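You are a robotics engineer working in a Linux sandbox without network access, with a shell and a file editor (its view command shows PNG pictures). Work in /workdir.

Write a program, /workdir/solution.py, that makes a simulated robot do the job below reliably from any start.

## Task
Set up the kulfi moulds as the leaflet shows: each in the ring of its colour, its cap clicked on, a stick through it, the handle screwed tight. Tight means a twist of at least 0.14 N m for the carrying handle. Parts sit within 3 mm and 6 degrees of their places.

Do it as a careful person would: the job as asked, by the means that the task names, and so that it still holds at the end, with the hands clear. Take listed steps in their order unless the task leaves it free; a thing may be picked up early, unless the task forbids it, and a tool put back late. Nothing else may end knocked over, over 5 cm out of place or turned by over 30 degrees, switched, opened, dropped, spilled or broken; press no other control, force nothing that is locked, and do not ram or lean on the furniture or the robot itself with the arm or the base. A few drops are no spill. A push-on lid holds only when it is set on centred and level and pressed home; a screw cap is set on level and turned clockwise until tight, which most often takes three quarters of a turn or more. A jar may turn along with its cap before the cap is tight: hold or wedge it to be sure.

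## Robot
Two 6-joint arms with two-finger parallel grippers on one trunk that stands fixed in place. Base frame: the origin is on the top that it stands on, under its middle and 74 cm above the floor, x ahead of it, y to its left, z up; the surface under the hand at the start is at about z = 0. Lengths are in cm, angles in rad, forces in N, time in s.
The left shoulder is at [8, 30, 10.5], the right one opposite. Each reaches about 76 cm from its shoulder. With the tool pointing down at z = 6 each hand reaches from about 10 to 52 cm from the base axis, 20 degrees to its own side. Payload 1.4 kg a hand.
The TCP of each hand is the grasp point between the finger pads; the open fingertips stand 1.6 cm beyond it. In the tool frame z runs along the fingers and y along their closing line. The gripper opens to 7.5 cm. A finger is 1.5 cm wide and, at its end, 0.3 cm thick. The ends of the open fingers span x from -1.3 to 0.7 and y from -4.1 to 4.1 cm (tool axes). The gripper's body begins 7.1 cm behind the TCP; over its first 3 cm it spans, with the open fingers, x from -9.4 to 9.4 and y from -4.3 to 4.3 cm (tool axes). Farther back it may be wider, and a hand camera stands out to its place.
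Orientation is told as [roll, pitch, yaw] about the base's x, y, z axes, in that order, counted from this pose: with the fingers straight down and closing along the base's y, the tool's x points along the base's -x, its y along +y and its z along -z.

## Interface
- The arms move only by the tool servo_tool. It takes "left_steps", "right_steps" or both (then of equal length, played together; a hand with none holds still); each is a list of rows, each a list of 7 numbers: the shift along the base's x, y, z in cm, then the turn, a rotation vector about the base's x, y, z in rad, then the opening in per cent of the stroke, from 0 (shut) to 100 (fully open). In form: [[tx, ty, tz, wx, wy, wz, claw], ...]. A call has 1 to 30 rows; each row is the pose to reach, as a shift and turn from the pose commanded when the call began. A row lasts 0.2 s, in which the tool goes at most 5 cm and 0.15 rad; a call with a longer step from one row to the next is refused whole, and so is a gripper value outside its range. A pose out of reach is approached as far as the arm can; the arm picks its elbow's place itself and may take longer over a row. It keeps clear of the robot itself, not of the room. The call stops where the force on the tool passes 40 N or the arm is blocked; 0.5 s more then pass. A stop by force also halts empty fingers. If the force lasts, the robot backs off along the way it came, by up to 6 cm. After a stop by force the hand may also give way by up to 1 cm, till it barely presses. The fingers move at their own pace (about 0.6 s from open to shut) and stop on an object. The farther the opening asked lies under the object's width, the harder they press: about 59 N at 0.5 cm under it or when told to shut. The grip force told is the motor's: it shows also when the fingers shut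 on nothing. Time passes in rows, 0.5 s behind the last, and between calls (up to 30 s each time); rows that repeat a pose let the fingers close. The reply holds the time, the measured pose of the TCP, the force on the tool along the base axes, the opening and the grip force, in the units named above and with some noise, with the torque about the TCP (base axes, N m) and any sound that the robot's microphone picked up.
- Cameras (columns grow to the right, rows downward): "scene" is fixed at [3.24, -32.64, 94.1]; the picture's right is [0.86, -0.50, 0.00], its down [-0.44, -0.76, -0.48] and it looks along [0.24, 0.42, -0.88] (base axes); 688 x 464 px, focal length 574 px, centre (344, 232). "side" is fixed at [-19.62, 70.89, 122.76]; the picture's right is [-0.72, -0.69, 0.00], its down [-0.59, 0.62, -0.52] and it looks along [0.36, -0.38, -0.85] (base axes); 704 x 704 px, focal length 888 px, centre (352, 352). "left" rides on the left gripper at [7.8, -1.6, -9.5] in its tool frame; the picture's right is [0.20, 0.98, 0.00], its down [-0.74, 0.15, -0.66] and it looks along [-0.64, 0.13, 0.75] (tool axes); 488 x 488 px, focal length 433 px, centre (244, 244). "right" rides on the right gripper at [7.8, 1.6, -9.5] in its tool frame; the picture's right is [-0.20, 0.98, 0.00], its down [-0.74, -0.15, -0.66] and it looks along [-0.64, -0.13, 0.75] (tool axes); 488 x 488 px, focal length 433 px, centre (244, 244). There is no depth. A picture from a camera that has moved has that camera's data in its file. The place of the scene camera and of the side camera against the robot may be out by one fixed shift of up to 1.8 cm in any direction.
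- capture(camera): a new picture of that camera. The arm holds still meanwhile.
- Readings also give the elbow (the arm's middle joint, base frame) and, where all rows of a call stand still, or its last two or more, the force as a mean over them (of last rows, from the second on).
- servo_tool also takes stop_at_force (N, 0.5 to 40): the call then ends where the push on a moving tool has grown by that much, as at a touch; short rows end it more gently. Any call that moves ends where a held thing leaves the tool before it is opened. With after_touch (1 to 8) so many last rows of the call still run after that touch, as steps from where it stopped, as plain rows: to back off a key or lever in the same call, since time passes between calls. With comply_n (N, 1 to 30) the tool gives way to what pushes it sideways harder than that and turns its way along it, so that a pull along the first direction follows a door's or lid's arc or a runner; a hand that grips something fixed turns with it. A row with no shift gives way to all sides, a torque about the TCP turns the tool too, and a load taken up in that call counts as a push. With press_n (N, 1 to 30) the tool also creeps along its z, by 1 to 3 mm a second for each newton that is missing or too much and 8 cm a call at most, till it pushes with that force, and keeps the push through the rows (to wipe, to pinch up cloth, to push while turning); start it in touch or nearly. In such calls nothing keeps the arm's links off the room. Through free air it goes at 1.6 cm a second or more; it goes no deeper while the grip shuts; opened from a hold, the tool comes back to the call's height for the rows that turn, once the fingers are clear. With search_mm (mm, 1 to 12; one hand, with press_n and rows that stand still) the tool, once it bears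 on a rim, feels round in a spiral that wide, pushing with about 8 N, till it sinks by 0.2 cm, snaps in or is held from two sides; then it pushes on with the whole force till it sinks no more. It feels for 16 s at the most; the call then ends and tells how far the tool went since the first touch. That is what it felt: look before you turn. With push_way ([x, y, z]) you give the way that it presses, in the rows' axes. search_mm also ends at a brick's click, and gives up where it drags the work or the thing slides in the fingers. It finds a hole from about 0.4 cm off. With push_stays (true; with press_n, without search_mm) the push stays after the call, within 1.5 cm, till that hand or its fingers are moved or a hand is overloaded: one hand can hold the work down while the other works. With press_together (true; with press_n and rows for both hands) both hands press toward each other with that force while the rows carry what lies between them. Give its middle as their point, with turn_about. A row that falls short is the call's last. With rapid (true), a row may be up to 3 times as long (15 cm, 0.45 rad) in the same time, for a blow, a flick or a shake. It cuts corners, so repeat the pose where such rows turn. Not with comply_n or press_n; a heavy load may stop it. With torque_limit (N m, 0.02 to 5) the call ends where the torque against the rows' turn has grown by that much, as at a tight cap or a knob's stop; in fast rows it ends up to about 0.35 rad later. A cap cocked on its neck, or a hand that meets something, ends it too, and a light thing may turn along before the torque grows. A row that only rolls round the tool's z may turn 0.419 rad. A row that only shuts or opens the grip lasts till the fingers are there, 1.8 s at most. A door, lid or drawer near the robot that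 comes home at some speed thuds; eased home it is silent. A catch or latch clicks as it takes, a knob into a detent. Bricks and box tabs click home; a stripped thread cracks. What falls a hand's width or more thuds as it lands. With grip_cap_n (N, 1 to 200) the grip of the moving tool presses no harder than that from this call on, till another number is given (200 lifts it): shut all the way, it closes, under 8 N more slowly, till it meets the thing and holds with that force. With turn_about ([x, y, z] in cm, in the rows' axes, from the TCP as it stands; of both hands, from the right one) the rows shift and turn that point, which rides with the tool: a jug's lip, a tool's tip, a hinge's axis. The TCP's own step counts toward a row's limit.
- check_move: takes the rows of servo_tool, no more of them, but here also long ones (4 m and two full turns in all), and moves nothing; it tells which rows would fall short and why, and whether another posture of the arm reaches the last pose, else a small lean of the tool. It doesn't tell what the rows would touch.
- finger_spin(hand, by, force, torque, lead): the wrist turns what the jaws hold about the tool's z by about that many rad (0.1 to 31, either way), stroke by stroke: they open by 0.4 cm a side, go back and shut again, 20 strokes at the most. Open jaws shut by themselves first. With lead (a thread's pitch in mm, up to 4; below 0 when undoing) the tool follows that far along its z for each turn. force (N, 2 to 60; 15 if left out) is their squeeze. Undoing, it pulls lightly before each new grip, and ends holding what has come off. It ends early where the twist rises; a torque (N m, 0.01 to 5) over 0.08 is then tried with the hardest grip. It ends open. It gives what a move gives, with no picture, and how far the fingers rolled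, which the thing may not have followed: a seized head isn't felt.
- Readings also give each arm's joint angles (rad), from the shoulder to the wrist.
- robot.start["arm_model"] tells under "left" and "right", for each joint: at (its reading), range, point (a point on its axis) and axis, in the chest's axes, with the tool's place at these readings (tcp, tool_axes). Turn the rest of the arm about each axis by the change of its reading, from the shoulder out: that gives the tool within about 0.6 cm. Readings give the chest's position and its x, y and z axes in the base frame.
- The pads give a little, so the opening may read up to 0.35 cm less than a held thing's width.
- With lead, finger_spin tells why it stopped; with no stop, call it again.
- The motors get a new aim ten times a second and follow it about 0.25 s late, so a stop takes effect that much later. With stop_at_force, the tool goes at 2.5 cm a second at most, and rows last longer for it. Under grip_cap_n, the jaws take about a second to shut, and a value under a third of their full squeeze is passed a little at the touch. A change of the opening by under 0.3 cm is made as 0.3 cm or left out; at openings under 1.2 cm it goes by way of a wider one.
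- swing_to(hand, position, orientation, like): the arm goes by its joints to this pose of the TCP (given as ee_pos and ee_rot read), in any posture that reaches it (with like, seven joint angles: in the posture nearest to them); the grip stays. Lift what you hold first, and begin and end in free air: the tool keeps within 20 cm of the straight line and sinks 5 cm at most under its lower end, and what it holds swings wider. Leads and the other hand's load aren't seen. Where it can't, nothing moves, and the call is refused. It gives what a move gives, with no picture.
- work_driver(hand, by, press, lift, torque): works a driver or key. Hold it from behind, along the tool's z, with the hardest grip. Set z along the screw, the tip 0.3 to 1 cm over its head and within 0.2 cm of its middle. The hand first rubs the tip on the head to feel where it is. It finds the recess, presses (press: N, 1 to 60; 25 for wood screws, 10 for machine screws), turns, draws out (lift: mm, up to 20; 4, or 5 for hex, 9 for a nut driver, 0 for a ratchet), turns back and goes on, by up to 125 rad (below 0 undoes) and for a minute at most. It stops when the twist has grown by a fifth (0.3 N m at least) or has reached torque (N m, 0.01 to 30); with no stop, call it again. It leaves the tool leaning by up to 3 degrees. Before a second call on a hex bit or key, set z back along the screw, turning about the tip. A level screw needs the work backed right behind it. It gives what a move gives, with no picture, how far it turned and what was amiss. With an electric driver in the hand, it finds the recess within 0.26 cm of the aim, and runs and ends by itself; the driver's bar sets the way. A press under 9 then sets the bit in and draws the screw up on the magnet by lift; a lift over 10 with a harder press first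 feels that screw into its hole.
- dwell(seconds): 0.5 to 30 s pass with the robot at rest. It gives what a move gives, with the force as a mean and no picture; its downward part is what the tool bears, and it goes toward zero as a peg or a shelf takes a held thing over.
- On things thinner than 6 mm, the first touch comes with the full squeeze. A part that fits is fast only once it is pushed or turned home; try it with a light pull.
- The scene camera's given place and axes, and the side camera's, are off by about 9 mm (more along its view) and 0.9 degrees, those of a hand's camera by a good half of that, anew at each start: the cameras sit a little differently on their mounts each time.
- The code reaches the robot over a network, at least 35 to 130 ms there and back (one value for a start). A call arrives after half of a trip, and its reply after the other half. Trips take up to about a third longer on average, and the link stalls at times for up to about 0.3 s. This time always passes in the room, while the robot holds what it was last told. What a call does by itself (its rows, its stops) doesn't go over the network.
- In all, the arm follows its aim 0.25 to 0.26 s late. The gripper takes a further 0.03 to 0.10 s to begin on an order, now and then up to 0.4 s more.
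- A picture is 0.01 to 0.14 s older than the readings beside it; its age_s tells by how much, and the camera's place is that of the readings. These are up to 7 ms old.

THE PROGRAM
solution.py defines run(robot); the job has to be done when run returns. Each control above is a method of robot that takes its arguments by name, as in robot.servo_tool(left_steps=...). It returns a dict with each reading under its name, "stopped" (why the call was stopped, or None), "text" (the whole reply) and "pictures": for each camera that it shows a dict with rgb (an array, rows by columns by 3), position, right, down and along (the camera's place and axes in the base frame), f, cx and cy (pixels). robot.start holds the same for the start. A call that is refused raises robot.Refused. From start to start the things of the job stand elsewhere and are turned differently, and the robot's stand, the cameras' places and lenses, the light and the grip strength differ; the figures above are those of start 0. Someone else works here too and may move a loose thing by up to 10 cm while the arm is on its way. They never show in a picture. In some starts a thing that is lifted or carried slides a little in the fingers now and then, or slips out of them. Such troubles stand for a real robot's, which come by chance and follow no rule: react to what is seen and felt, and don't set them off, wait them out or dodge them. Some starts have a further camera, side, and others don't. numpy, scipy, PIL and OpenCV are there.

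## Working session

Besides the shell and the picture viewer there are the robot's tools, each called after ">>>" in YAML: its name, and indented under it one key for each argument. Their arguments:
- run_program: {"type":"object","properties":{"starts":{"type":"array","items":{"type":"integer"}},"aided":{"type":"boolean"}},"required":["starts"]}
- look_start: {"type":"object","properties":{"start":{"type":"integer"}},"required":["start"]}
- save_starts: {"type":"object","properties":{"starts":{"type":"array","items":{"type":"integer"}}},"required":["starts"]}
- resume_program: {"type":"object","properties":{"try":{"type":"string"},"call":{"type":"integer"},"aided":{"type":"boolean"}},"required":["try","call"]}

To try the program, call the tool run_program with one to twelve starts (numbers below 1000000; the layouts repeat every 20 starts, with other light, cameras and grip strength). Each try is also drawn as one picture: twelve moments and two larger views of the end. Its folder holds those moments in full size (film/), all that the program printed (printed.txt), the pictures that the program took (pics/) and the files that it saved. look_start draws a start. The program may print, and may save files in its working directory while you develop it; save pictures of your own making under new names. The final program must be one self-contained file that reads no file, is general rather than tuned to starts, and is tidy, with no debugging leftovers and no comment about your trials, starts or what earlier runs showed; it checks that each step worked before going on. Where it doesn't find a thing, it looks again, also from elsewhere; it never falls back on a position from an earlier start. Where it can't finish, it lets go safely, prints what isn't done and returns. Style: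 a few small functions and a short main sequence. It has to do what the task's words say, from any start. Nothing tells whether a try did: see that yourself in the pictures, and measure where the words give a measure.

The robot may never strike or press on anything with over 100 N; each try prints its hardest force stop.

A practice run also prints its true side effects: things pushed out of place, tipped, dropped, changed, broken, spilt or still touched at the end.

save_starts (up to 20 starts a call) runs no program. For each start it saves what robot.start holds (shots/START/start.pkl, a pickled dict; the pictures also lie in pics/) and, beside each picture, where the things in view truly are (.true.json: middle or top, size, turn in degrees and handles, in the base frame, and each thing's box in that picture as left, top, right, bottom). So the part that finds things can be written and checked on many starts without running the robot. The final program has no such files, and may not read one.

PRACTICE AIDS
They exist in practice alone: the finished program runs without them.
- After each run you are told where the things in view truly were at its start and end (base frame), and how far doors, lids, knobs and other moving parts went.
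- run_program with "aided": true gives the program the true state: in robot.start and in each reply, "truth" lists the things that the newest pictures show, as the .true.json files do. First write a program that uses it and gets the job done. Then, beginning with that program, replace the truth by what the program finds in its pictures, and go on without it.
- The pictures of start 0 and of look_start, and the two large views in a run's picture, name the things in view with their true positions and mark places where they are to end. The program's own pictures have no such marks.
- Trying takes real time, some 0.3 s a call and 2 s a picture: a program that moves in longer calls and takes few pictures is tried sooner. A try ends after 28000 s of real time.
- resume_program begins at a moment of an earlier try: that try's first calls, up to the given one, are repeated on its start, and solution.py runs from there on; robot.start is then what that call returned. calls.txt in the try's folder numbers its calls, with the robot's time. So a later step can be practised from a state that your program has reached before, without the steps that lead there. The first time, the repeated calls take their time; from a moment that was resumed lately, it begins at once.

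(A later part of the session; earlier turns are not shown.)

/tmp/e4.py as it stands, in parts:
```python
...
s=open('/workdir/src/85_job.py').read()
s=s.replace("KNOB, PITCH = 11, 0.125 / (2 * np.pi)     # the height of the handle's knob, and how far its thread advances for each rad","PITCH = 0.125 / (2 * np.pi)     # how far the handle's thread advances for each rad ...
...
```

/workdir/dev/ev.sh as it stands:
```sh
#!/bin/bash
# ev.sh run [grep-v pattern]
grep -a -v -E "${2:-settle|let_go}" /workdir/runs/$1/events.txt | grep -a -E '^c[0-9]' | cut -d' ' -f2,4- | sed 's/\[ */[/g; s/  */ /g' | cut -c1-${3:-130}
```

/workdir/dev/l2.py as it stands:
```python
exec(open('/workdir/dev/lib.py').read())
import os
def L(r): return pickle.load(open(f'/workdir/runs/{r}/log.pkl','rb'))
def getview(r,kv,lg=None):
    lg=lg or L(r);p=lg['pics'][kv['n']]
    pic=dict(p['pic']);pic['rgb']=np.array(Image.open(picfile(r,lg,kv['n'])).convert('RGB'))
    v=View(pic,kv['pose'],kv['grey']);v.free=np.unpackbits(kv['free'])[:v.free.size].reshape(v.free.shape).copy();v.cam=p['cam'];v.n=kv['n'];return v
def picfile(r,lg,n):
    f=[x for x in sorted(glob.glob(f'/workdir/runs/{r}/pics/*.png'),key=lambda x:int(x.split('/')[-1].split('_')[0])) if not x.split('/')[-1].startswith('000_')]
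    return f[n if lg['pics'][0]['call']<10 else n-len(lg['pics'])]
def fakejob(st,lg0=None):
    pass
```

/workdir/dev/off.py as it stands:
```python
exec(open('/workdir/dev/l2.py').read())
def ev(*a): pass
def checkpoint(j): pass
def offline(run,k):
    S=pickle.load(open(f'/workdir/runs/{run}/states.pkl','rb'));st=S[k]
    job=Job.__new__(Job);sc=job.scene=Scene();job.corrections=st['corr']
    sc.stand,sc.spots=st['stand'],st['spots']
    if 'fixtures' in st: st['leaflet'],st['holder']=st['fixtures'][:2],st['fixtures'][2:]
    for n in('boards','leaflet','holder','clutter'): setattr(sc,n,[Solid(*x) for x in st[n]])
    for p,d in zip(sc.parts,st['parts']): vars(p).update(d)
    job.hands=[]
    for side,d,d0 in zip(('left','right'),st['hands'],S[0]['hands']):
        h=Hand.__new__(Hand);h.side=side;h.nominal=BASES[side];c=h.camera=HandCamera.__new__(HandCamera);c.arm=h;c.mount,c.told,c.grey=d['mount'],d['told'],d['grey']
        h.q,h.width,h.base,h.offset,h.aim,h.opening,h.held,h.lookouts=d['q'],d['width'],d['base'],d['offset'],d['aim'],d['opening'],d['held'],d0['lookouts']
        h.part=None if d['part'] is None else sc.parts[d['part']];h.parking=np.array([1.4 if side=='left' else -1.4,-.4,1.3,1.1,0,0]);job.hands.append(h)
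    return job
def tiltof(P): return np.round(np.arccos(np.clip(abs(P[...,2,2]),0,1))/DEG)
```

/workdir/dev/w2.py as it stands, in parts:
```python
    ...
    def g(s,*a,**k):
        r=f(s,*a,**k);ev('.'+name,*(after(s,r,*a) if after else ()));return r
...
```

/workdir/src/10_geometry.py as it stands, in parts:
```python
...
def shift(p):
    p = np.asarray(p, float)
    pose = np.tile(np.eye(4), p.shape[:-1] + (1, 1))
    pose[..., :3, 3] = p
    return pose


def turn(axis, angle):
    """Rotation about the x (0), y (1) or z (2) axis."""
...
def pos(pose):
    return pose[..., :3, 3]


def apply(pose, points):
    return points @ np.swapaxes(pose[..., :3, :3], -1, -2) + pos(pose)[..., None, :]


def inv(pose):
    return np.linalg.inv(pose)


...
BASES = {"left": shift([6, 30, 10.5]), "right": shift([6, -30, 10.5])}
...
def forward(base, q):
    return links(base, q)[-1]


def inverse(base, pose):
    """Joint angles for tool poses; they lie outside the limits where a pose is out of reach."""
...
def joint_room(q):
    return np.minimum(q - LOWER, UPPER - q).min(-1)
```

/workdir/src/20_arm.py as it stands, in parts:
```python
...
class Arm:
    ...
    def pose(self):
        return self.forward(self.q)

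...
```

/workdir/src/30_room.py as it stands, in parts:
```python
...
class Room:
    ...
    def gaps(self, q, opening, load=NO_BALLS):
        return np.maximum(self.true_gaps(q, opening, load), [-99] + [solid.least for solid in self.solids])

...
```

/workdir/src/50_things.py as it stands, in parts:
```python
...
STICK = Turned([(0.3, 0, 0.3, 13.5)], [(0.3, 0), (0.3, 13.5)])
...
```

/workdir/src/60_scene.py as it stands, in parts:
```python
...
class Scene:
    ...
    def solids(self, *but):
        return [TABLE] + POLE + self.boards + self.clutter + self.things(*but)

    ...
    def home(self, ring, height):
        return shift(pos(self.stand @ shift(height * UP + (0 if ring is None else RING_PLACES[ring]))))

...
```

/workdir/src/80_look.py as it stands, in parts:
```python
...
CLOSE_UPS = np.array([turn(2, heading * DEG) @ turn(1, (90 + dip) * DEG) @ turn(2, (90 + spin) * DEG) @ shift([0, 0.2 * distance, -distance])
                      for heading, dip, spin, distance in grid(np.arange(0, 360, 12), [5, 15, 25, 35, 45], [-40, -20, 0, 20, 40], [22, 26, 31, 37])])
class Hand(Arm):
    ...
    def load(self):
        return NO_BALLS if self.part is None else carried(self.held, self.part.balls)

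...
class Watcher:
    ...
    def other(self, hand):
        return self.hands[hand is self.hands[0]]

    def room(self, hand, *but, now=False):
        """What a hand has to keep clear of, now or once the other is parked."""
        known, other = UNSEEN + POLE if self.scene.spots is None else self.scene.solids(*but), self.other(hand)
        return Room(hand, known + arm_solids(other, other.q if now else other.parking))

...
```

View /workdir/v/m.png

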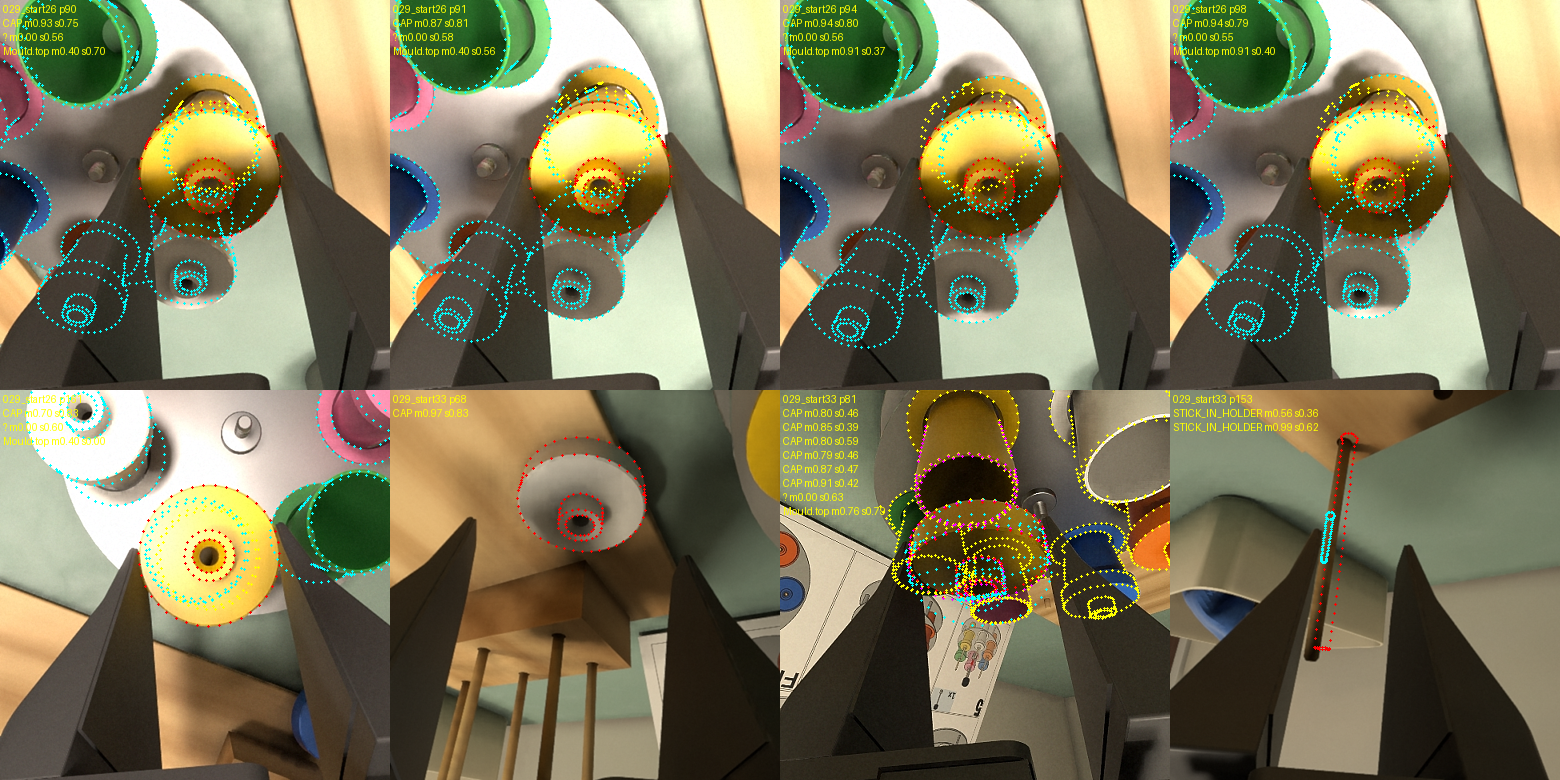

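```bash
cd /workdir; cat > dev/t_blk.py <<'E'
exec(open('/workdir/dev/off.py').read())
np.set_printoptions(precision=2,suppress=True,linewidth=200)
def Q(o,s):
    P=shift(o[s+'_ee_pos']);P[:3,:3]=Rotation.from_euler('xyz',o[s+'_ee_rot']).as_matrix();return inverse(BASES[s],P@turn(1,np.pi))
run,k,side,a,b=sys.argv[1],int(sys.argv[2]),sys.argv[3],int(sys.argv[4]),int(sys.argv[5])
job=offline(run,k);lg=L(run);hand=job.hands[side=='right'];room=job.room(hand);c0=lg['states'][0]['call'] if lg['pics'][0]['call']>10 else 0
for i in range(a,b+1):
    n,kw,o=lg['calls'][i-1-c0]
    if side+'_steps' in kw:
        q=Q(o,side);g=room.gaps(q,o[side+'_grip_width']);j=np.argsort(g)[:3]
        print(i,len(kw[side+'_steps']),pos(hand.forward(q)),'tilt',tiltof(hand.forward(q)),o[side+'_force'],[(round(float(g[x]),2),'self' if x==0 else pos(room.solids[x-1].pose).round(1).tolist()) for x in j])
for p in lg['pics']:
    if a<=p['call']<=b and p['truth']: print([(t['name'][:12],t['centre']) for t in p['truth'] if 'stick' in t['name'] or 'holder' in t['name']])
print([pos(s.pose).round(1).tolist() for s in job.scene.sticks],pos(job.scene.holder[0].pose))
E
python3 dev/t_blk.py 029_start33 10 left 326 339;  python3 dev/t_blk.py 029_start33 23 right 770 773
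```

```text
326 22 [29.79  5.65  7.23] tilt 14.0 [-1.9, 1.2, -1.0] [(1.74, [35.9, 1.4, 7.7]), (2.8, [35.9, -3.6, 7.7]), (2.83, [28.1, 21.1, 2.5])]
328 3 [29.91  5.79  5.56] tilt 15.0 [1.6, -0.8, 1.3] [(0.95, [35.9, 1.4, 7.7]), (2.32, [28.1, 14.2, 8.9]), (2.34, [28.1, 21.1, 2.5])]
330 6 [31.47  4.17  4.52] tilt 21.0 [-1.1, 1.9, 8.4] [(-0.16, [35.9, 1.4, 7.7]), (1.73, [35.9, -3.6, 7.7]), (1.96, [39.9, 1.4, 7.7])]
331 5 [31.29  4.21  4.43] tilt 20.0 [0.0, 1.9, 12.5] [(-0.18, [35.9, 1.4, 7.7]), (1.81, [30.1, 5.3, 1.1]), (1.88, [35.9, -3.6, 7.7])]
332 5 [31.27  4.14  4.42] tilt 20.0 [0.0, 1.6, 12.4] [(-0.21, [35.9, 1.4, 7.7]), (1.76, [30.1, 5.3, 1.1]), (1.87, [35.9, -3.6, 7.7])]
333 5 [31.26  4.12  4.41] tilt 20.0 [-0.3, 1.1, 12.8] [(-0.25, [35.9, 1.4, 7.7]), (1.74, [30.1, 5.3, 1.1]), (1.89, [35.9, -3.6, 7.7])]
334 5 [31.27  4.1   4.38] tilt 21.0 [0.7, 1.4, 12.3] [(-0.23, [35.9, 1.4, 7.7]), (1.72, [30.1, 5.3, 1.1]), (1.91, [35.9, -3.6, 7.7])]
335 2 [30.93  4.33  4.5 ] tilt 20.0 [2.1, 0.0, 8.0] [(-0.05, [35.9, 1.4, 7.7]), (1.67, [30.1, 5.3, 1.1]), (2.19, [35.9, -3.6, 7.7])]
336 2 [30.73  4.44  4.59] tilt 20.0 [0.6, 1.0, 8.0] [(0.01, [35.9, 1.4, 7.7]), (1.65, [30.1, 5.3, 1.1]), (2.34, [35.9, -3.6, 7.7])]
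337 2 [30.77  4.59  4.62] tilt 19.0 [0.8, -0.1, 7.8] [(0.08, [35.9, 1.4, 7.7]), (1.8, [30.1, 5.3, 1.1]), (2.33, [35.9, -3.6, 7.7])]
338 2 [30.74  4.58  4.62] tilt 19.0 [0.5, 0.8, 7.6] [(0.08, [35.9, 1.4, 7.7]), (1.78, [30.1, 5.3, 1.1]), (2.36, [35.9, -3.6, 7.7])]
339 1 [28.58  6.58  3.59] tilt 12.0 [-0.1, -0.7, 1.8] [(0.11, [30.1, 5.3, 2.1]), (0.23, [30.1, 5.3, 1.1]), (0.82, [35.9, 1.4, 7.7])]
[('bamboo stick', [35.7, 1.5, 7.7]), ('bamboo stick', [35.7, -3.5, 7.7]), ('bamboo stick', [35.7, -8.5, 7.7]), ('bamboo stick', [39.7, 1.5, 7.7]), ('bamboo stick', [39.7, -3.5, 7.7]), ('bamboo stick', [39.7, -8.5, 7.7])]
[('bamboo stick', [35.7, 1.5, 7.7]), ('bamboo stick', [35.7, -3.5, 7.7]), ('bamboo stick', [35.7, -8.5, 7.7]), ('bamboo stick', [39.7, 1.5, 7.7]), ('bamboo stick', [39.7, -3.5, 7.7]), ('bamboo stick', [39.7, -8.5, 7.7])]
[[35.9, -8.6, 0.9], [35.9, -3.6, 0.9], [35.9, 1.4, 0.9], [39.9, -8.6, 0.9], [39.9, -3.6, 0.9], [39.9, 1.4, 0.9]] [37.87 -3.59  2.21]
772 27 [ 47.4  -21.04   8.86] tilt 2.0 [3.5, 0.1, 1.0] [(0.4, [51.0, -31.1, 0.0]), (5.52, [51.0, -31.1, 0.0]), (6.72, [50.7, -22.7, 0.3])]
773 2 [ 48.5  -20.7    8.39] tilt 2.0 [-6.1, -0.2, 2.3] [(0.4, [51.0, -31.1, 0.0]), (5.3, [51.0, -31.1, 0.0]), (6.34, [50.7, -22.7, 0.3])]
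[[21.9, 17.5, 1.1], [28.0, 27.8, 1.1], [33.8, 17.4, 1.1], [46.3, -17.6, 0.1], [21.8, 24.5, 1.1], [33.8, 24.4, 1.1]] [37.87 -3.59  2.21]
```

```bash
cd /workdir; cat > dev/t_watch.py <<'E'
exec(open('/workdir/dev/off.py').read())
np.set_printoptions(precision=2,suppress=True,linewidth=200)
job=offline('029_start27',23);sc=job.scene;hand,other=job.hands[1],job.hands[0]
hand.q=np.array([1.19,0.38,1.11,1.14,0.04,-0.05]);hand.q=hand.inverse(hand.pose);point=pos(sc.home(1,11.1));print(point,pos(sc.stand),pos(hand.pose),other.q)
cameras=shift(point)@CLOSE_UPS;q=other.inverse(cameras@inv(other.camera.mount));ok=joint_room(q)>.08;print(ok.sum())
g=job.room(other,now=True).gaps(q[ok],7.5);print(np.sort(g.min(-1))[::-1][:20]);print(np.bincount(g.argmin(-1)))
ways=pos(cameras)[ok]-point
for k in np.argsort(-g.min(-1))[:12]: print(ways[k],g[k].min(),g[k].argmin(),q[ok][k])
print(hand.pose[:3,1])
E
python3 dev/t_watch.py
```

```text
[23.37 14.98 11.1 ] [30.3  15.97  0.  ] [21.31 10.93 19.62] [-0.44  0.01  1.63  1.13 -0.42  0.91]
146
[ 3.23  2.32  2.12  1.73  1.53  1.37  1.36  1.29  1.15  1.03  0.96  0.92  0.78  0.47  0.4   0.3   0.29  0.1   0.   -0.03]
[ 11   0   0   0   0   0   0   0   0   0   0   0   0   0   0   0   0   0   0   0   0   0   0   0   0   0   0   0   0   0   0   0   0   0   0   0   0   0   0   0   0   0   0   0   0   0   0   0   0
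   0   0   0   0   0   0   0   0   0   0   0   0   0   0   0   9  14   0 112]
[-22.55  11.99   7.13] 3.2274603843688965 0 [-1.61 -1.15  2.27  1.41  0.62 -0.93]
[-15.9   17.66  11.75] 2.322244882583618 67 [-0.54 -0.89  2.08  1.38 -0.15  0.49]
[-9.06 22.13 11.45] 2.124176502227783 67 [-0.14 -0.93  2.14  1.43 -0.4   1.44]
[-14.28  21.17   7.13] 1.731527328491211 0 [-1.03 -1.26  2.32  1.29  0.25  0.51]
[-19.23  13.97  11.75] 1.5292093753814697 67 [-1.14 -0.86  2.07  1.4   0.3  -0.2 ]
[-22.86   8.28  10.58] 1.3723245859146118 67 [-0.21 -1.16  2.27  1.32 -0.42 -0.32]
[-6.65 20.48  6.3 ] 1.3563144207000732 67 [ 0.09 -0.68  2.21  1.41 -0.71  1.51]
[-3.75 21.28  6.04] 1.2948192358016968 67 [ 0.16 -0.8   2.3   1.39 -0.75  1.93]
[-10.77  18.65   6.3 ] 1.154691457748413 67 [-0.08 -0.89  2.28  1.26 -0.58  1.05]
[-22.96   6.7   11.45] 1.027596116065979 67 [-1.38 -0.87  2.11  1.4   0.47 -1.02]
[-21.06  11.33  11.45] 0.9638117551803589 67 [-0.72 -0.97  2.14  1.32 -0.03 -0.28]
[-13.46  19.76  11.45] 0.9230083227157593 67 [-1.04 -0.99  2.16  1.36  0.25  0.51]
[-0.94  0.34 -0.01]
```

```bash
cd /workdir; cat > dev/t_blk2.py <<'E'
exec(open('/workdir/dev/off.py').read())
np.set_printoptions(precision=2,suppress=True,linewidth=200)
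def Q(o,s):
    P=shift(o[s+'_ee_pos']);P[:3,:3]=Rotation.from_euler('xyz',o[s+'_ee_rot']).as_matrix();return inverse(BASES[s],P@turn(1,np.pi))
job=offline('029_start33',10);lg=L('029_start33');hand=job.hands[0]
for i in range(326,340):
    n,kw,o=lg['calls'][i-1]
    if 'left_steps' in kw:
        print(i,apply(inv(hand.forward(Q(o,'left'))),np.array([[35.7,1.5,14.4],[35.7,-3.5,14.4]])).ravel(),o['left_grip_width'],o['left_wrist_torque'])
E
python3 dev/t_blk2.py; python3 dev/vm.py 1.3 2 029_start33 67 68; ls runs/029_start33/film
```

```text
326 [ -8.7    0.26  -5.28 -11.7   -3.66  -4.46] 7.51 [-0.02, -0.05, 0.04]
328 [ -9.23   0.19  -6.7  -12.2   -3.75  -5.91] 7.51 [0.01, 0.01, -0.02]
330 [ -8.15   0.44  -7.49 -11.01  -3.51  -6.39] 7.51 [-0.45, -0.57, -0.04]
331 [ -8.3    0.5   -7.55 -11.17  -3.45  -6.46] 7.51 [-0.49, -0.66, 0.0]
332 [ -8.29   0.52  -7.57 -11.14  -3.43  -6.46] 7.51 [-0.53, -0.65, 0.01]
333 [ -8.29   0.57  -7.58 -11.14  -3.39  -6.47] 7.51 [-0.63, -0.66, 0.1]
334 [ -8.31   0.56  -7.57 -11.17  -3.39  -6.44] 7.51 [-0.57, -0.6, 0.09]
335 [ -8.57   0.59  -7.41 -11.45  -3.35  -6.31] 7.51 [-0.37, -0.4, 0.06]
336 [ -8.67   0.63  -7.35 -11.57  -3.3   -6.26] 7.51 [-0.32, -0.41, 0.05]
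337 [ -8.71   0.59  -7.31 -11.62  -3.35  -6.28] 7.51 [-0.29, -0.37, -0.03]
338 [ -8.73   0.6   -7.3  -11.63  -3.34  -6.26] 7.51 [-0.3, -0.38, -0.02]
339 [-10.82   0.48  -8.72 -13.85  -3.45  -8.09] 0.0 [0.02, 0.02, 0.01]
00_0s.png
01_65s.png
02_113s.png
03_201s.png
04_271s.png
05_419s.png
06_581s.png
07_846s.png
08_994s.png
09_1227s.png
10_1450s.png
11_1701s.png
```

```bash
cd /workdir; dev/ev.sh 029_start27 "settle|let_go|head pan" | awk '/MOVE 25/{f=1} f' | grep -v -E "fit \? stand|fit CAP|spot" | uniq | head -30; python3 - <<'E'
import pickle
for r in ('029_start27','029_start22'):
    lg=pickle.load(open(f'/workdir/runs/{r}/log.pkl','rb'))
    for n,p in enumerate(lg['pics']):
        t=[(x['centre'],x['tilt']) for x in p['truth'] or [] if 'stick' in x['name'] and x['tilt']>20 and x['centre'][2]<6]
        if t: print(r,n,p['cam'],t)
E
```

```text
p156 MOVE 25 call 801 blue stick left 0.9 False 0.1
p157 fit STICK_IN_HOLDER wood f0.72 s0.15 n84 [0.69 -0.36 -0.03] [-0.4 1.2 0.1]
p157 search blue stick 1 0.29 
p157 fit STICK_IN_HOLDER wood f0.72 s0.15 n84 [0.69 -0.36 -0.03] [-0.4 1.2 0.1]
p157 FAILED the blue stick isn't where it was
p175 search blue stick 10 0.49 
p177 search blue stick 12 0.47 
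p177 MOVE 26 call 806 blue stick left 0.8 False 0.1
p178 fit STICK_IN_HOLDER wood f0.64 s0.12 n83 [-0.46 0.9 0.32] [0.1 0. -0. ]
p178 search blue stick 1 0.27 
p178 fit STICK_IN_HOLDER wood f0.64 s0.12 n83 [-0.46 0.9 0.32] [0.1 0. -0. ]
p178 FAILED the blue stick isn't where it was
p178 Traceback (most recent call last):
p178 cpu 68 MB 295
029_start27 151 right [([22.4, -0.3, 1.2], 90)]
029_start27 152 right [([22.4, -0.3, 1.2], 90)]
029_start27 153 right [([22.4, -0.3, 1.2], 90)]
029_start27 154 right [([22.4, -0.3, 1.2], 90)]
029_start27 155 right [([22.4, -0.3, 1.2], 90)]
029_start27 156 right [([22.4, -0.3, 1.2], 90)]
029_start27 157 left [([22.4, -0.3, 1.2], 90), ([27.7, 2.3, 3.7], 68)]
029_start27 158 left [([22.4, -0.3, 1.2], 90), ([27.7, 2.3, 3.7], 68)]
029_start27 159 left [([22.4, -0.3, 1.2], 90), ([27.7, 2.3, 3.7], 68)]
029_start27 160 left [([22.4, -0.3, 1.2], 90), ([27.7, 2.3, 3.7], 68)]
029_start27 161 left [([22.4, -0.3, 1.2], 90), ([27.7, 2.3, 3.7], 68)]
029_start27 162 right [([22.4, -0.3, 1.2], 90), ([27.7, 2.3, 3.7], 68)]
029_start27 163 right [([22.4, -0.3, 1.2], 90), ([27.7, 2.3, 3.7], 68)]
029_start27 164 right [([22.4, -0.3, 1.2], 90), ([27.7, 2.3, 3.7], 68)]
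029_start27 165 right [([22.4, -0.3, 1.2], 90), ([27.7, 2.3, 3.7], 68)]
029_start27 166 right [([22.4, -0.3, 1.2], 90), ([27.7, 2.3, 3.7], 68)]
029_start27 167 right [([22.4, -0.3, 1.2], 90), ([27.7, 2.3, 3.7], 68)]
029_start27 168 right [([22.4, -0.3, 1.2], 90), ([27.7, 2.3, 3.7], 68)]
029_start27 169 right [([22.4, -0.3, 1.2], 90), ([27.7, 2.3, 3.7], 68)]
029_start27 170 right [([22.4, -0.3, 1.2], 90), ([27.7, 2.3, 3.7], 68)]
029_start27 171 left [([22.4, -0.3, 1.2], 90), ([27.7, 2.3, 3.7], 68)]
029_start27 172 left [([22.4, -0.3, 1.2], 90), ([27.7, 2.3, 3.7], 68)]
029_start27 173 left [([22.4, -0.3, 1.2], 90), ([27.7, 2.3, 3.7], 68)]
029_start27 174 left [([22.4, -0.3, 1.2], 90), ([27.7, 2.3, 3.7], 68)]
029_start27 175 left [([22.4, -0.3, 1.2], 90), ([27.7, 2.3, 3.7], 68)]
029_start27 176 left [([22.4, -0.3, 1.2], 90), ([27.7, 2.3, 3.7], 68)]
029_start27 177 left [([22.4, -0.3, 1.2], 90), ([27.7, 2.3, 3.7], 68)]
029_start27 178 left [([22.4, -0.3, 1.2], 90), ([27.7, 2.3, 3.7], 68)]
029_start22 193 right [([18.8, 6.6, 0.3], 90)]
029_start22 194 right [([18.8, 6.6, 0.3], 90)]
029_start22 195 right [([18.8, 6.6, 0.3], 90)]
029_start22 196 right [([18.8, 6.6, 0.3], 90)]
029_start22 197 left [([18.8, 6.6, 0.3], 90)]
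029_start22 198 right [([18.8, 6.6, 0.3], 90)]
029_start22 199 left [([18.8, 6.6, 0.3], 90)]
029_start22 200 right [([18.8, 6.6, 0.3], 90)]
029_start22 201 left [([18.8, 6.6, 0.3], 90)]
029_start22 202 right [([18.8, 6.6, 0.3], 90)]
029_start22 203 left [([18.8, 6.6, 0.3], 90)]
029_start22 204 right [([18.8, 6.6, 0.3], 90)]
029_start22 205 left [([18.8, 6.6, 0.3], 90)]
029_start22 206 right [([18.8, 6.6, 0.3], 90)]
029_start22 207 right [([18.8, 6.6, 0.3], 90)]
029_start22 208 right [([18.8, 6.6, 0.3], 90)]
029_start22 209 right [([18.8, 6.6, 0.3], 90)]
029_start22 210 right [([18.8, 6.6, 0.3], 90)]
029_start22 211 right [([18.8, 6.6, 0.3], 90)]
029_start22 212 right [([18.8, 6.6, 0.3], 90)]
029_start22 213 scene [([18.8, 6.6, 0.3], 90)]
029_start22 214 side [([18.8, 6.6, 0.3], 90)]
029_start22 215 right [([18.8, 6.6, 0.3], 90)]
029_start22 216 right [([18.8, 6.6, 0.3], 90)]
029_start22 217 right [([18.8, 6.6, 0.3], 90)]
029_start22 218 right [([18.8, 6.6, 0.3], 90)]
029_start22 219 scene [([18.8, 6.6, 0.3], 90), ([52.4, -15.7, 0.3], 90)]
029_start22 220 side [([18.8, 6.6, 0.3], 90), ([52.4, -15.7, 0.3], 90)]
029_start22 221 right [([18.8, 6.6, 0.3], 90), ([52.4, -15.7, 0.3], 90)]
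029_start22 222 right [([18.8, 6.6, 0.3], 90), ([52.4, -15.7, 0.3], 90)]
029_start22 223 right [([18.8, 6.6, 0.3], 90), ([52.4, -15.7, 0.3], 90)]
029_start22 224 right [([18.8, 6.6, 0.3], 90), ([52.4, -15.7, 0.3], 90)]
029_start22 225 right [([18.8, 6.6, 0.3], 90), ([52.4, -15.7, 0.3], 90)]
029_start22 226 right [([18.8, 6.6, 0.3], 90), ([52.4, -15.7, 0.3], 90)]
029_start22 227 right [([18.8, 6.6, 0.3], 90), ([52.4, -15.7, 0.3], 90)]
029_start22 228 right [([18.8, 6.6, 0.3], 90), ([52.4, -15.7, 0.3], 90)]
029_start22 229 right [([26.7, -4.5, 1.2], 90), ([18.8, 6.6, 0.3], 90), ([52.4, -15.7, 0.3], 90)]
029_start22 230 left [([26.7, -4.5, 1.2], 90), ([18.8, 6.6, 0.3], 90), ([52.4, -15.7, 0.3], 90)]
```

```bash
cd /workdir; python3 dev/vm.py 0.8 4 029_start27 160 166 170 175 029_start22 194 198 229 230; dev/ev.sh 029_start22 "settle|let_go|head pan" | awk '/p15[3-9]/{f=1} f' | grep -E "MOVE|FAILED|search|take|##|stick \[" | uniq | head -50; python3 -c "import cv2;print(cv2.__version__, hasattr(cv2,'createLineSegmentDetector'))"
```

```text
p176 FAILED the green stick doesn't go in
p191 FAILED the place for the green stick can't be made out
p192 MOVE 22 call 1003 green stick right 1.3 False 0.1
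p194 .take green stick right cost 1.3 tilt 28 w 0.48 held [-0.4 0. 6.69]
p205 stick [-0.02 -0.08 7.51] [3.8 4. 1.1]
p205 MOVE 23 call 1058 orange stick right 1.3 False 0.1
p207 .take orange stick right cost 1.3 tilt 22 w 0.51 held [-0.34 0. 7.11]
p218 ## None ['heard: thud, thud']
p225 FAILED no clear way for the arm
p226 FAILED no clear way for the arm
p227 FAILED no clear way for the arm
p228 MOVE 24 call 1121 orange stick right 0.6 False 0.1
p229 search orange stick 1 0.5 
p229 FAILED the orange stick can't be taken as planned
p229 MOVE 25 call 1123 orange stick left 1.3 False 0.1
p230 search orange stick 1 0.39 
p230 FAILED the orange stick isn't where it was
4.12.0 True
```

View /workdir/v/m.png

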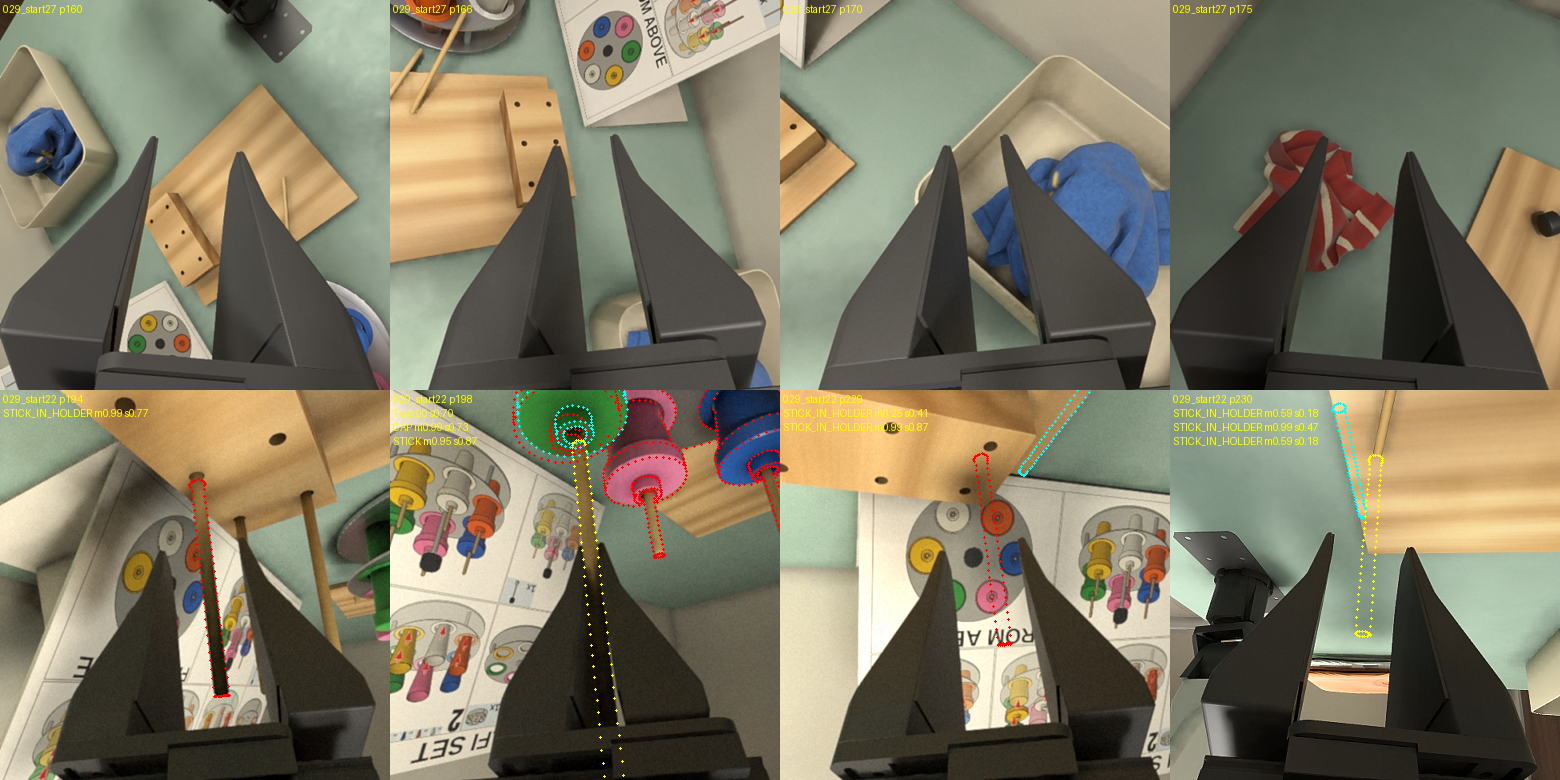

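```bash
cd /workdir; dev/ev.sh 029_start22 "settle|let_go|head pan" | awk '/MOVE 23/{f=1} f' | uniq | head -42; python3 dev/vm.py 0.8 4 029_start22 208 209 211 215 216 217 218 219;  python3 - <<'E'
import pickle
lg=pickle.load(open(f'/workdir/runs/029_start22/log.pkl','rb'))
print([(n,p['call']) for n,p in enumerate(lg['pics']) if 207<n<221])
E
```

```text
p205 MOVE 23 call 1058 orange stick right 1.3 False 0.1
p206 fit STICK_IN_HOLDER wood f0.98 s0.73 n83 [0.52 -0.02 -0.54] [-2.6 0.7 0. ]
p206 .spot orange stick 
p207 fit STICK_IN_HOLDER wood f0.98 s0.79 n77 [-0.28 -0.08 -0.1 ] [-1.4 4.5 -0.5]
p207 .spot orange stick 
p207 .take orange stick right cost 1.3 tilt 22 w 0.51 held [-0.34 0. 7.11]
p208 fit STICK wood f0.97 s0.34 n38 [0.16 0.03 -0.03] [-0.3 -1.5 0.1]
p208 fit ? stand f0.00 s0.16 n570 [-0.12 -0.28 0.13] [-1. -0.3 -0.4]
p208 fit CAP orange f0.04 s0.25 n97 [-0.41 0.36 -0. ] [-0.1 -0.5 -0. ]
p214 fit ? stand f0.00 s0.63 n1191 [0.09 -0.05 0.05] [0.3 0.1 0.7]
p218 ## None ['heard: thud, thud']
p220 fit ? stand f0.00 s0.59 n1189 [0.11 -0.05 0.04] [0.3 -0.1 0.6]
p221 fit ? stand f0.00 s0.45 n944 [0.4 0.21 0.02] [0.3 -1.2 0.7]
p222 fit ? stand f0.00 s0.51 n855 [0.08 -0.18 0.01] [0.4 0. 0.5]
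p224 fit ? stand f0.00 s0.53 n431 [0.02 -0.21 0.12] [0.6 -0.4 0.5]
p225 fit STICK wood f0.48 s0.27 n38 [0.25 0.06 0. ] [0.4 0.1 -0.2]
p225 fit ? stand f0.00 s0.62 n627 [0. -0.36 0.21] [-0.5 -0.8 0.9]
p225 fit CAP orange f0.98 s0.73 n89 [0.01 -0.04 0.01] [-1.1 0.4 -0. ]
p225 .find_seat [1.14 0.4 1.08 1.09 0.07 0. ] tilt 28
p225 FAILED no clear way for the arm
p226 fit STICK wood f0.67 s0.24 n36 [-0.17 -0.08 -0.03] [0.1 0.3 -0.1]
p226 fit ? stand f0.00 s0.66 n596 [-0.08 0.05 0.22] [-0.3 -0.8 -0.1]
p226 fit CAP orange f0.98 s0.74 n90 [0.01 -0.02 0.01] [-0.4 0.3 -0. ]
p226 .find_seat [1.14 0.37 1.1 1.08 0.08 -0. ] tilt 30
p226 FAILED no clear way for the arm
p227 fit STICK wood f0.66 s0.28 n36 [0.02 -0.05 0.02] [-0.1 -0. 0.1]
p227 fit ? stand f0.00 s0.64 n625 [0.07 -0.11 0.29] [-0.4 -0.9 -0.2]
p227 fit CAP orange f0.98 s0.76 n90 [0. -0.01 0.01] [-0.1 0.2 0. ]
p227 .find_seat [1.14 0.37 1.1 1.09 0.07 0.01] tilt 29
p227 FAILED no clear way for the arm
p228 fit STICK wood f0.99 s0.18 n36 [-0.04 -0.04 -0.02] [0.1 0.1 -0. ]
p228 MOVE 24 call 1121 orange stick right 0.6 False 0.1
p229 fit STICK_IN_HOLDER wood f0.25 s0.41 n83 [-0.05 0.07 -0.09] [0.1 0.1 -0. ]
p229 search orange stick 1 0.5 
p229 fit STICK_IN_HOLDER wood f0.99 s0.87 n31 [-0.1 0.03 -0.03] [-0. 0.6 0.5]
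p229 .spot orange stick 
p229 FAILED the orange stick can't be taken as planned
p229 MOVE 25 call 1123 orange stick left 1.3 False 0.1
p230 fit STICK_IN_HOLDER wood f0.59 s0.18 n83 [0.21 0.21 0.11] [-0.8 0.6 -0.1]
p230 search orange stick 1 0.39 
p230 fit STICK_IN_HOLDER wood f0.99 s0.47 n81 [0.06 -0.2 0.16] [1.4 -0. -0.5]
p230 fit STICK_IN_HOLDER wood f0.59 s0.18 n83 [0.21 0.21 0.11] [-0.8 0.6 -0.1]
[(208, 1068), (209, 1070), (210, 1072), (211, 1074), (212, 1076), (213, 1079), (214, 1080), (215, 1083), (216, 1085), (217, 1087), (218, 1089), (219, 1092), (220, 1093)]
```

View /workdir/v/m.png

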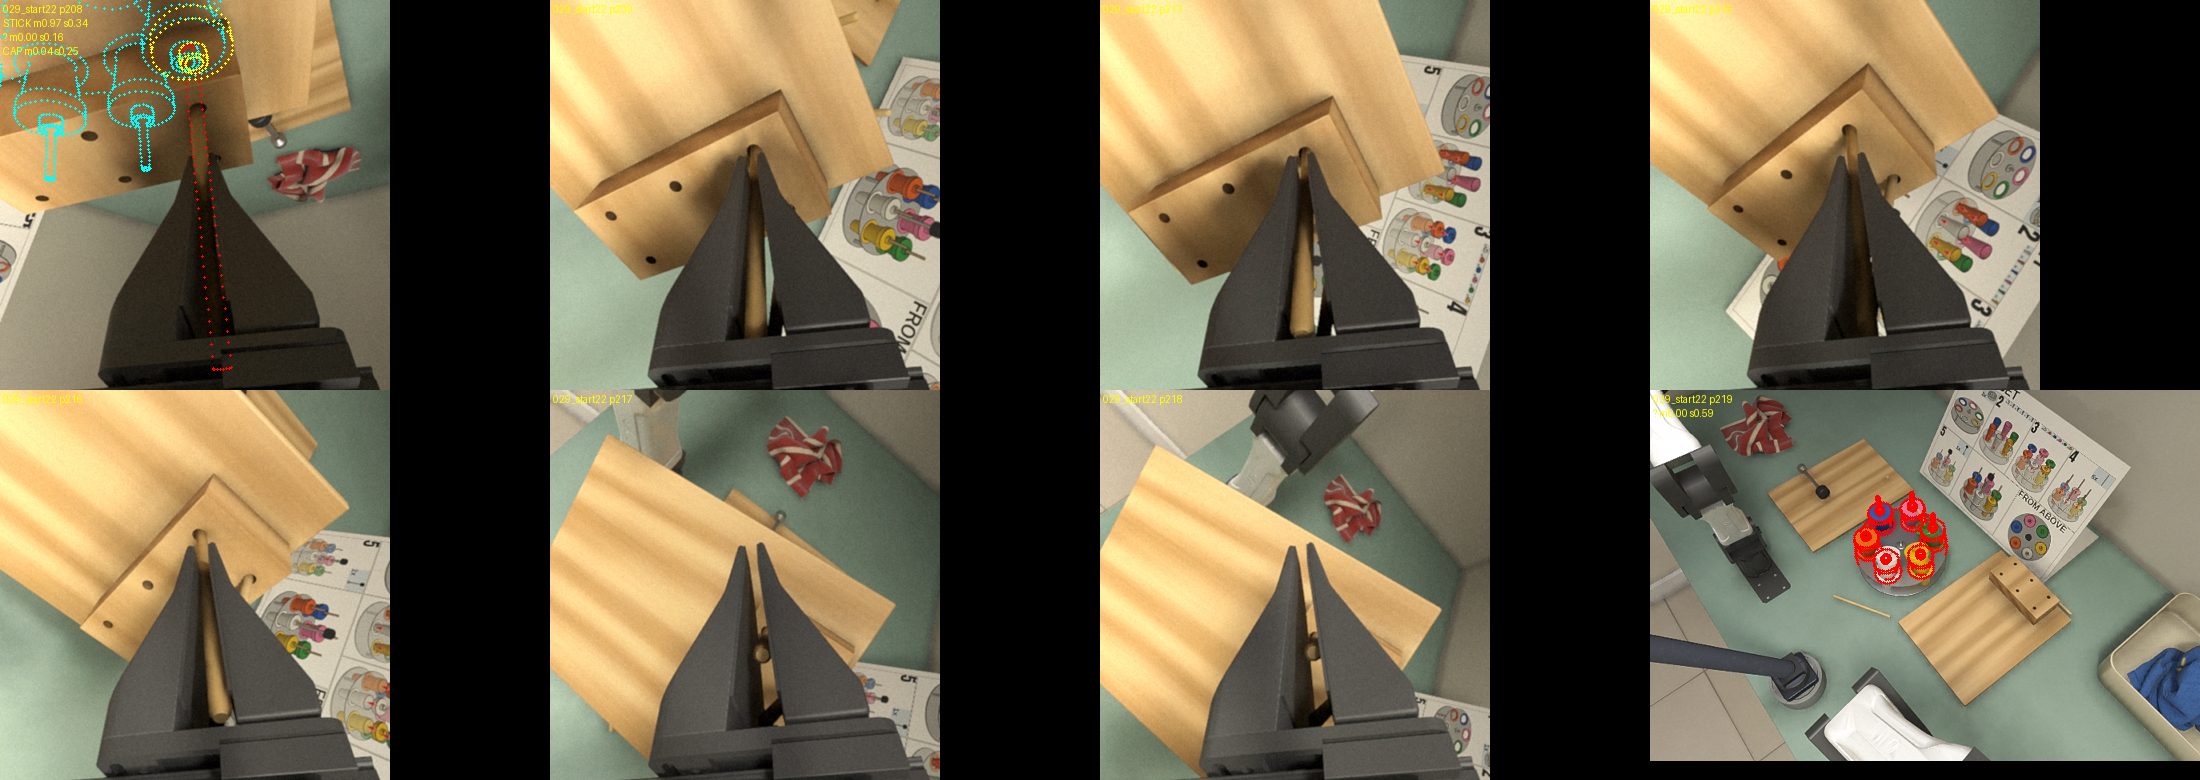

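```bash
cd /workdir; cat > dev/t_jam.py <<'E'
exec(open('/workdir/dev/l2.py').read())
import re
np.set_printoptions(precision=2,suppress=True,linewidth=200)
for r in sorted(glob.glob('/workdir/runs/02[6-9]*')+glob.glob('/workdir/runs/03*')):
    r=r.split('/')[-1]
    try: E=open(f'/workdir/runs/{r}/events.txt').read().split('\n');lg=L(r)
    except: continue
    c0=lg['states'][0]['call'] if lg['pics'][0]['call']>10 else 0
    for i,l in enumerate(E):
        m=re.match(r'c(\d+) p(\d+) t\d+ .take \w+ stick (\w+)',l)
        if m:
            c,s=int(m[1])-c0,m[3];o,o0=lg['calls'][c-1][2],lg['calls'][c-2][2];k=lg['calls'][c-1][1][s+'_steps']
            two=[x for x in E[i:i+14] if 'fit STICK wood' in x];f=[x for x in E[i-8:i] if 'IN_HOLDER' in x]
            print(r[4:],m[2],s[0],'F',o[s+'_force'],'T',o[s+'_wrist_torque'],'d',np.subtract(o[s+'_ee_pos'],o0[s+'_ee_pos']),'tilt',sum(np.array(x.split('[')[-1][:-1].split(),float)[:2] for x in f),'->',two[1].split('[')[-1].split()[-2] if len(two)>1 else '')
E
python3 dev/t_jam.py
```

```text
Traceback (most recent call last):
  File "/workdir/dev/t_jam.py", line 8, in <module>
    c0=lg['states'][0]['call'] if lg['pics'][0]['call']>10 else 0
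       ~~~~~~~~~~~~^^^
IndexError: list index out of range
```

```bash
cd /workdir; sed -i "s/^    except: continue/    except: continue\n    if not lg['states']: continue/" dev/t_jam.py; python3 dev/t_jam.py
```

```text
start31 120 l F [-0.9, 0.1, -1.9] T [-0.04, 0.01, 0.06] d [0.08 0.12 4.35] tilt [0.4 1.3] -> -6.
start31 127 l F [-1.8, 2.1, -1.8] T [-0.05, -0.03, -0.06] d [-0.1   0.17  4.23] tilt [ 0.6 -0.2] -> -0.4
start31 138 l F [-0.1, 0.3, -2.5] T [-0.03, -0.05, 0.06] d [-0.1   0.12  4.13] tilt [0.1 1.2] -> -1.1
start31 145 l F [-3.3, 3.5, -1.7] T [-0.03, -0.04, 0.02] d [0.12 0.06 4.89] tilt [1.6 0.2] -> -1.6
start31 152 l F [-2.5, 4.5, -1.5] T [-0.05, -0.02, -0.01] d [-0.06  0.13  4.76] tilt [-0.4  0.8] -> 0.7
start31 159 l F [-0.6, 1.2, -1.3] T [0.0, -0.02, 0.01] d [ 0.17 -0.04  4.5 ] tilt [0.5 0.8] -> -0.
start22 120 r F [-0.1, -0.4, -1.9] T [-0.01, -0.06, 0.02] d [-0.04 -0.04  4.15] tilt [-1.1  0.7] -> -3.
start22 129 r F [0.4, -0.4, -2.5] T [-0.02, -0.09, 0.02] d [-0.08 -0.07  3.95] tilt [-1.1  0.4] -> 0.
start22 136 r F [0.0, -0.1, -1.0] T [0.01, -0.07, 0.03] d [-0.11 -0.18  4.27] tilt [-1.2  0.8] -> -3.6
start22 194 r F [0.1, 0.1, -1.1] T [0.01, -0.02, -0.02] d [ 0.01 -0.05  4.43] tilt [-1.8  0.5] -> 0.
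start22 207 r F [-2.7, -2.4, -7.0] T [0.4, -0.22, -0.04] d [-0.51 -0.46  3.46] tilt [-4.   5.2] -> 0.1
start26 190 l F [-0.5, -0.3, -2.3] T [-0.03, -0.02, -0.02] d [0.1  0.07 3.83] tilt [-0.1  0.6] -> 2.9
start26 199 l F [-3.9, 5.0, -2.2] T [-0.03, -0.02, 0.01] d [0.06 0.09 4.86] tilt [0.7 2. ] -> -0.3
start26 204 r F [0.4, 0.4, -2.1] T [0.04, -0.04, 0.0] d [-0.01 -0.26  3.92] tilt [-0.4  0.8] -> 0.2
start26 211 r F [-0.5, -0.7, -1.6] T [0.07, -0.01, 0.04] d [-0.04  0.1   4.07] tilt [-1.9  1. ] -> 2.1
start26 216 r F [0.2, 0.3, -1.8] T [0.02, -0.01, 0.0] d [ 0.01 -0.15  4.04] tilt [-0.5  0.1] -> 2.7
start26 225 r F [-0.3, 0.8, -2.0] T [0.03, -0.05, -0.03] d [ 0.49 -0.12  4.5 ] tilt [-1.   1.7] -> -0.7
start27 118 l F [-0.6, 0.8, -1.3] T [-0.02, -0.06, -0.02] d [0.12 0.05 4.15] tilt [0.7 1.1] -> -1.3
start27 125 l F [-3.4, 2.1, -1.4] T [-0.04, 0.04, 0.02] d [0.22 0.18 4.69] tilt [1.4 1.1] -> 3.
start27 132 l F [0.9, -1.2, 0.0] T [0.0, 0.0, 0.01] d [0.1  0.19 3.61] tilt [1.1 1.9] -> -2.9
start27 139 l F [-5.0, 4.6, -2.4] T [-0.05, -0.03, -0.01] d [0.24 0.18 4.8 ] tilt [1.6 1.2] -> -1.6
start27 146 r F [-1.4, 0.4, -2.1] T [0.04, -0.01, -0.02] d [-0.01 -0.07  4.12] tilt [-0.2  2.8] -> 0.1
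start27 152 r F [0.3, 0.2, -0.8] T [-0.08, -0.06, 0.02] d [-0.02  0.12  4.39] tilt [-0.8  2.8] -> -2.
start33 115 l F [0.3, 0.4, -1.3] T [-0.08, -0.04, 0.0] d [0.19 0.03 4.36] tilt [-0.8  1.8] -> -0.
start33 122 l F [-3.6, 1.9, -1.6] T [0.03, -0.01, 0.04] d [0.15 0.15 4.67] tilt [ 1.9 -0.8] -> -0.
start33 131 l F [-0.3, 0.1, -1.7] T [-0.03, -0.02, 0.0] d [ 0.11 -0.01  4.01] tilt [0.7 1.5] -> -3.1
start33 136 l F [-4.5, 2.2, -1.8] T [-0.04, -0.03, 0.0] d [0.11 0.17 4.71] tilt [3.1 0.5] -> -3.
start33 147 l F [-2.1, 4.2, -1.5] T [-0.05, -0.02, -0.02] d [-0.05 -0.02  4.88] tilt [-0.2  0.3] -> 1.4
start33 165 r F [0.5, -0.3, -1.5] T [0.01, -0.05, 0.0] d [-0.22 -0.25  4.05] tilt [0.  0.1] -> 
start40 139 l F [-0.2, -0.2, -0.6] T [-0.04, -0.06, 0.01] d [0.09 0.24 3.9 ] tilt [0.9 1. ] -> -1.4
start40 146 l F [-4.2, 1.9, -1.1] T [-0.02, 0.04, 0.02] d [0.23 0.22 4.83] tilt [ 0.5 -0.3] -> 0.5
start40 153 l F [0.0, 0.7, -1.6] T [-0.03, 0.0, 0.01] d [0.09 0.04 3.75] tilt [0.6 0.8] -> -0.5
start40 160 l F [-4.9, 2.8, -2.2] T [-0.02, -0.02, 0.03] d [0.34 0.1  4.73] tilt [-0.3 -0.4] -> 3.5
start40 169 l F [-4.7, 4.3, -3.0] T [-0.03, -0.07, 0.03] d [0.02 0.17 4.57] tilt [0.1 1.8] -> -2.3
start40 174 l F [-2.9, 2.8, -1.8] T [-0.06, -0.03, 0.02] d [0.05 0.02 4.61] tilt [0.6 0.9] -> -2.1
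start49 103 l F [0.0, -0.5, -1.7] T [-0.01, -0.01, 0.02] d [0.11 0.14 3.96] tilt [-0.8 -0.4] -> 2.1
start49 112 l F [-2.2, 2.2, -1.0] T [-0.04, 0.04, 0.06] d [0.09 0.27 4.19] tilt [ 1.4 -0.2] -> -0.
start49 117 l F [0.3, -2.0, -1.6] T [-0.08, 0.0, 0.0] d [0.12 0.17 4.08] tilt [-0.1  1.1] -> 0.
start49 122 l F [-1.7, 2.4, -1.1] T [0.01, 0.02, 0.03] d [0.23 0.26 4.17] tilt [-1.6 -0.6] -> 3.9
start49 129 l F [-4.4, 4.0, -2.1] T [-0.07, -0.02, 0.04] d [0.06 0.04 4.39] tilt [-0.8  0.8] -> 0.5
start49 136 l F [-3.9, 3.2, -2.1] T [-0.04, -0.01, 0.02] d [0.2  0.13 4.44] tilt [-0.4 -0.1] -> 2.2
```

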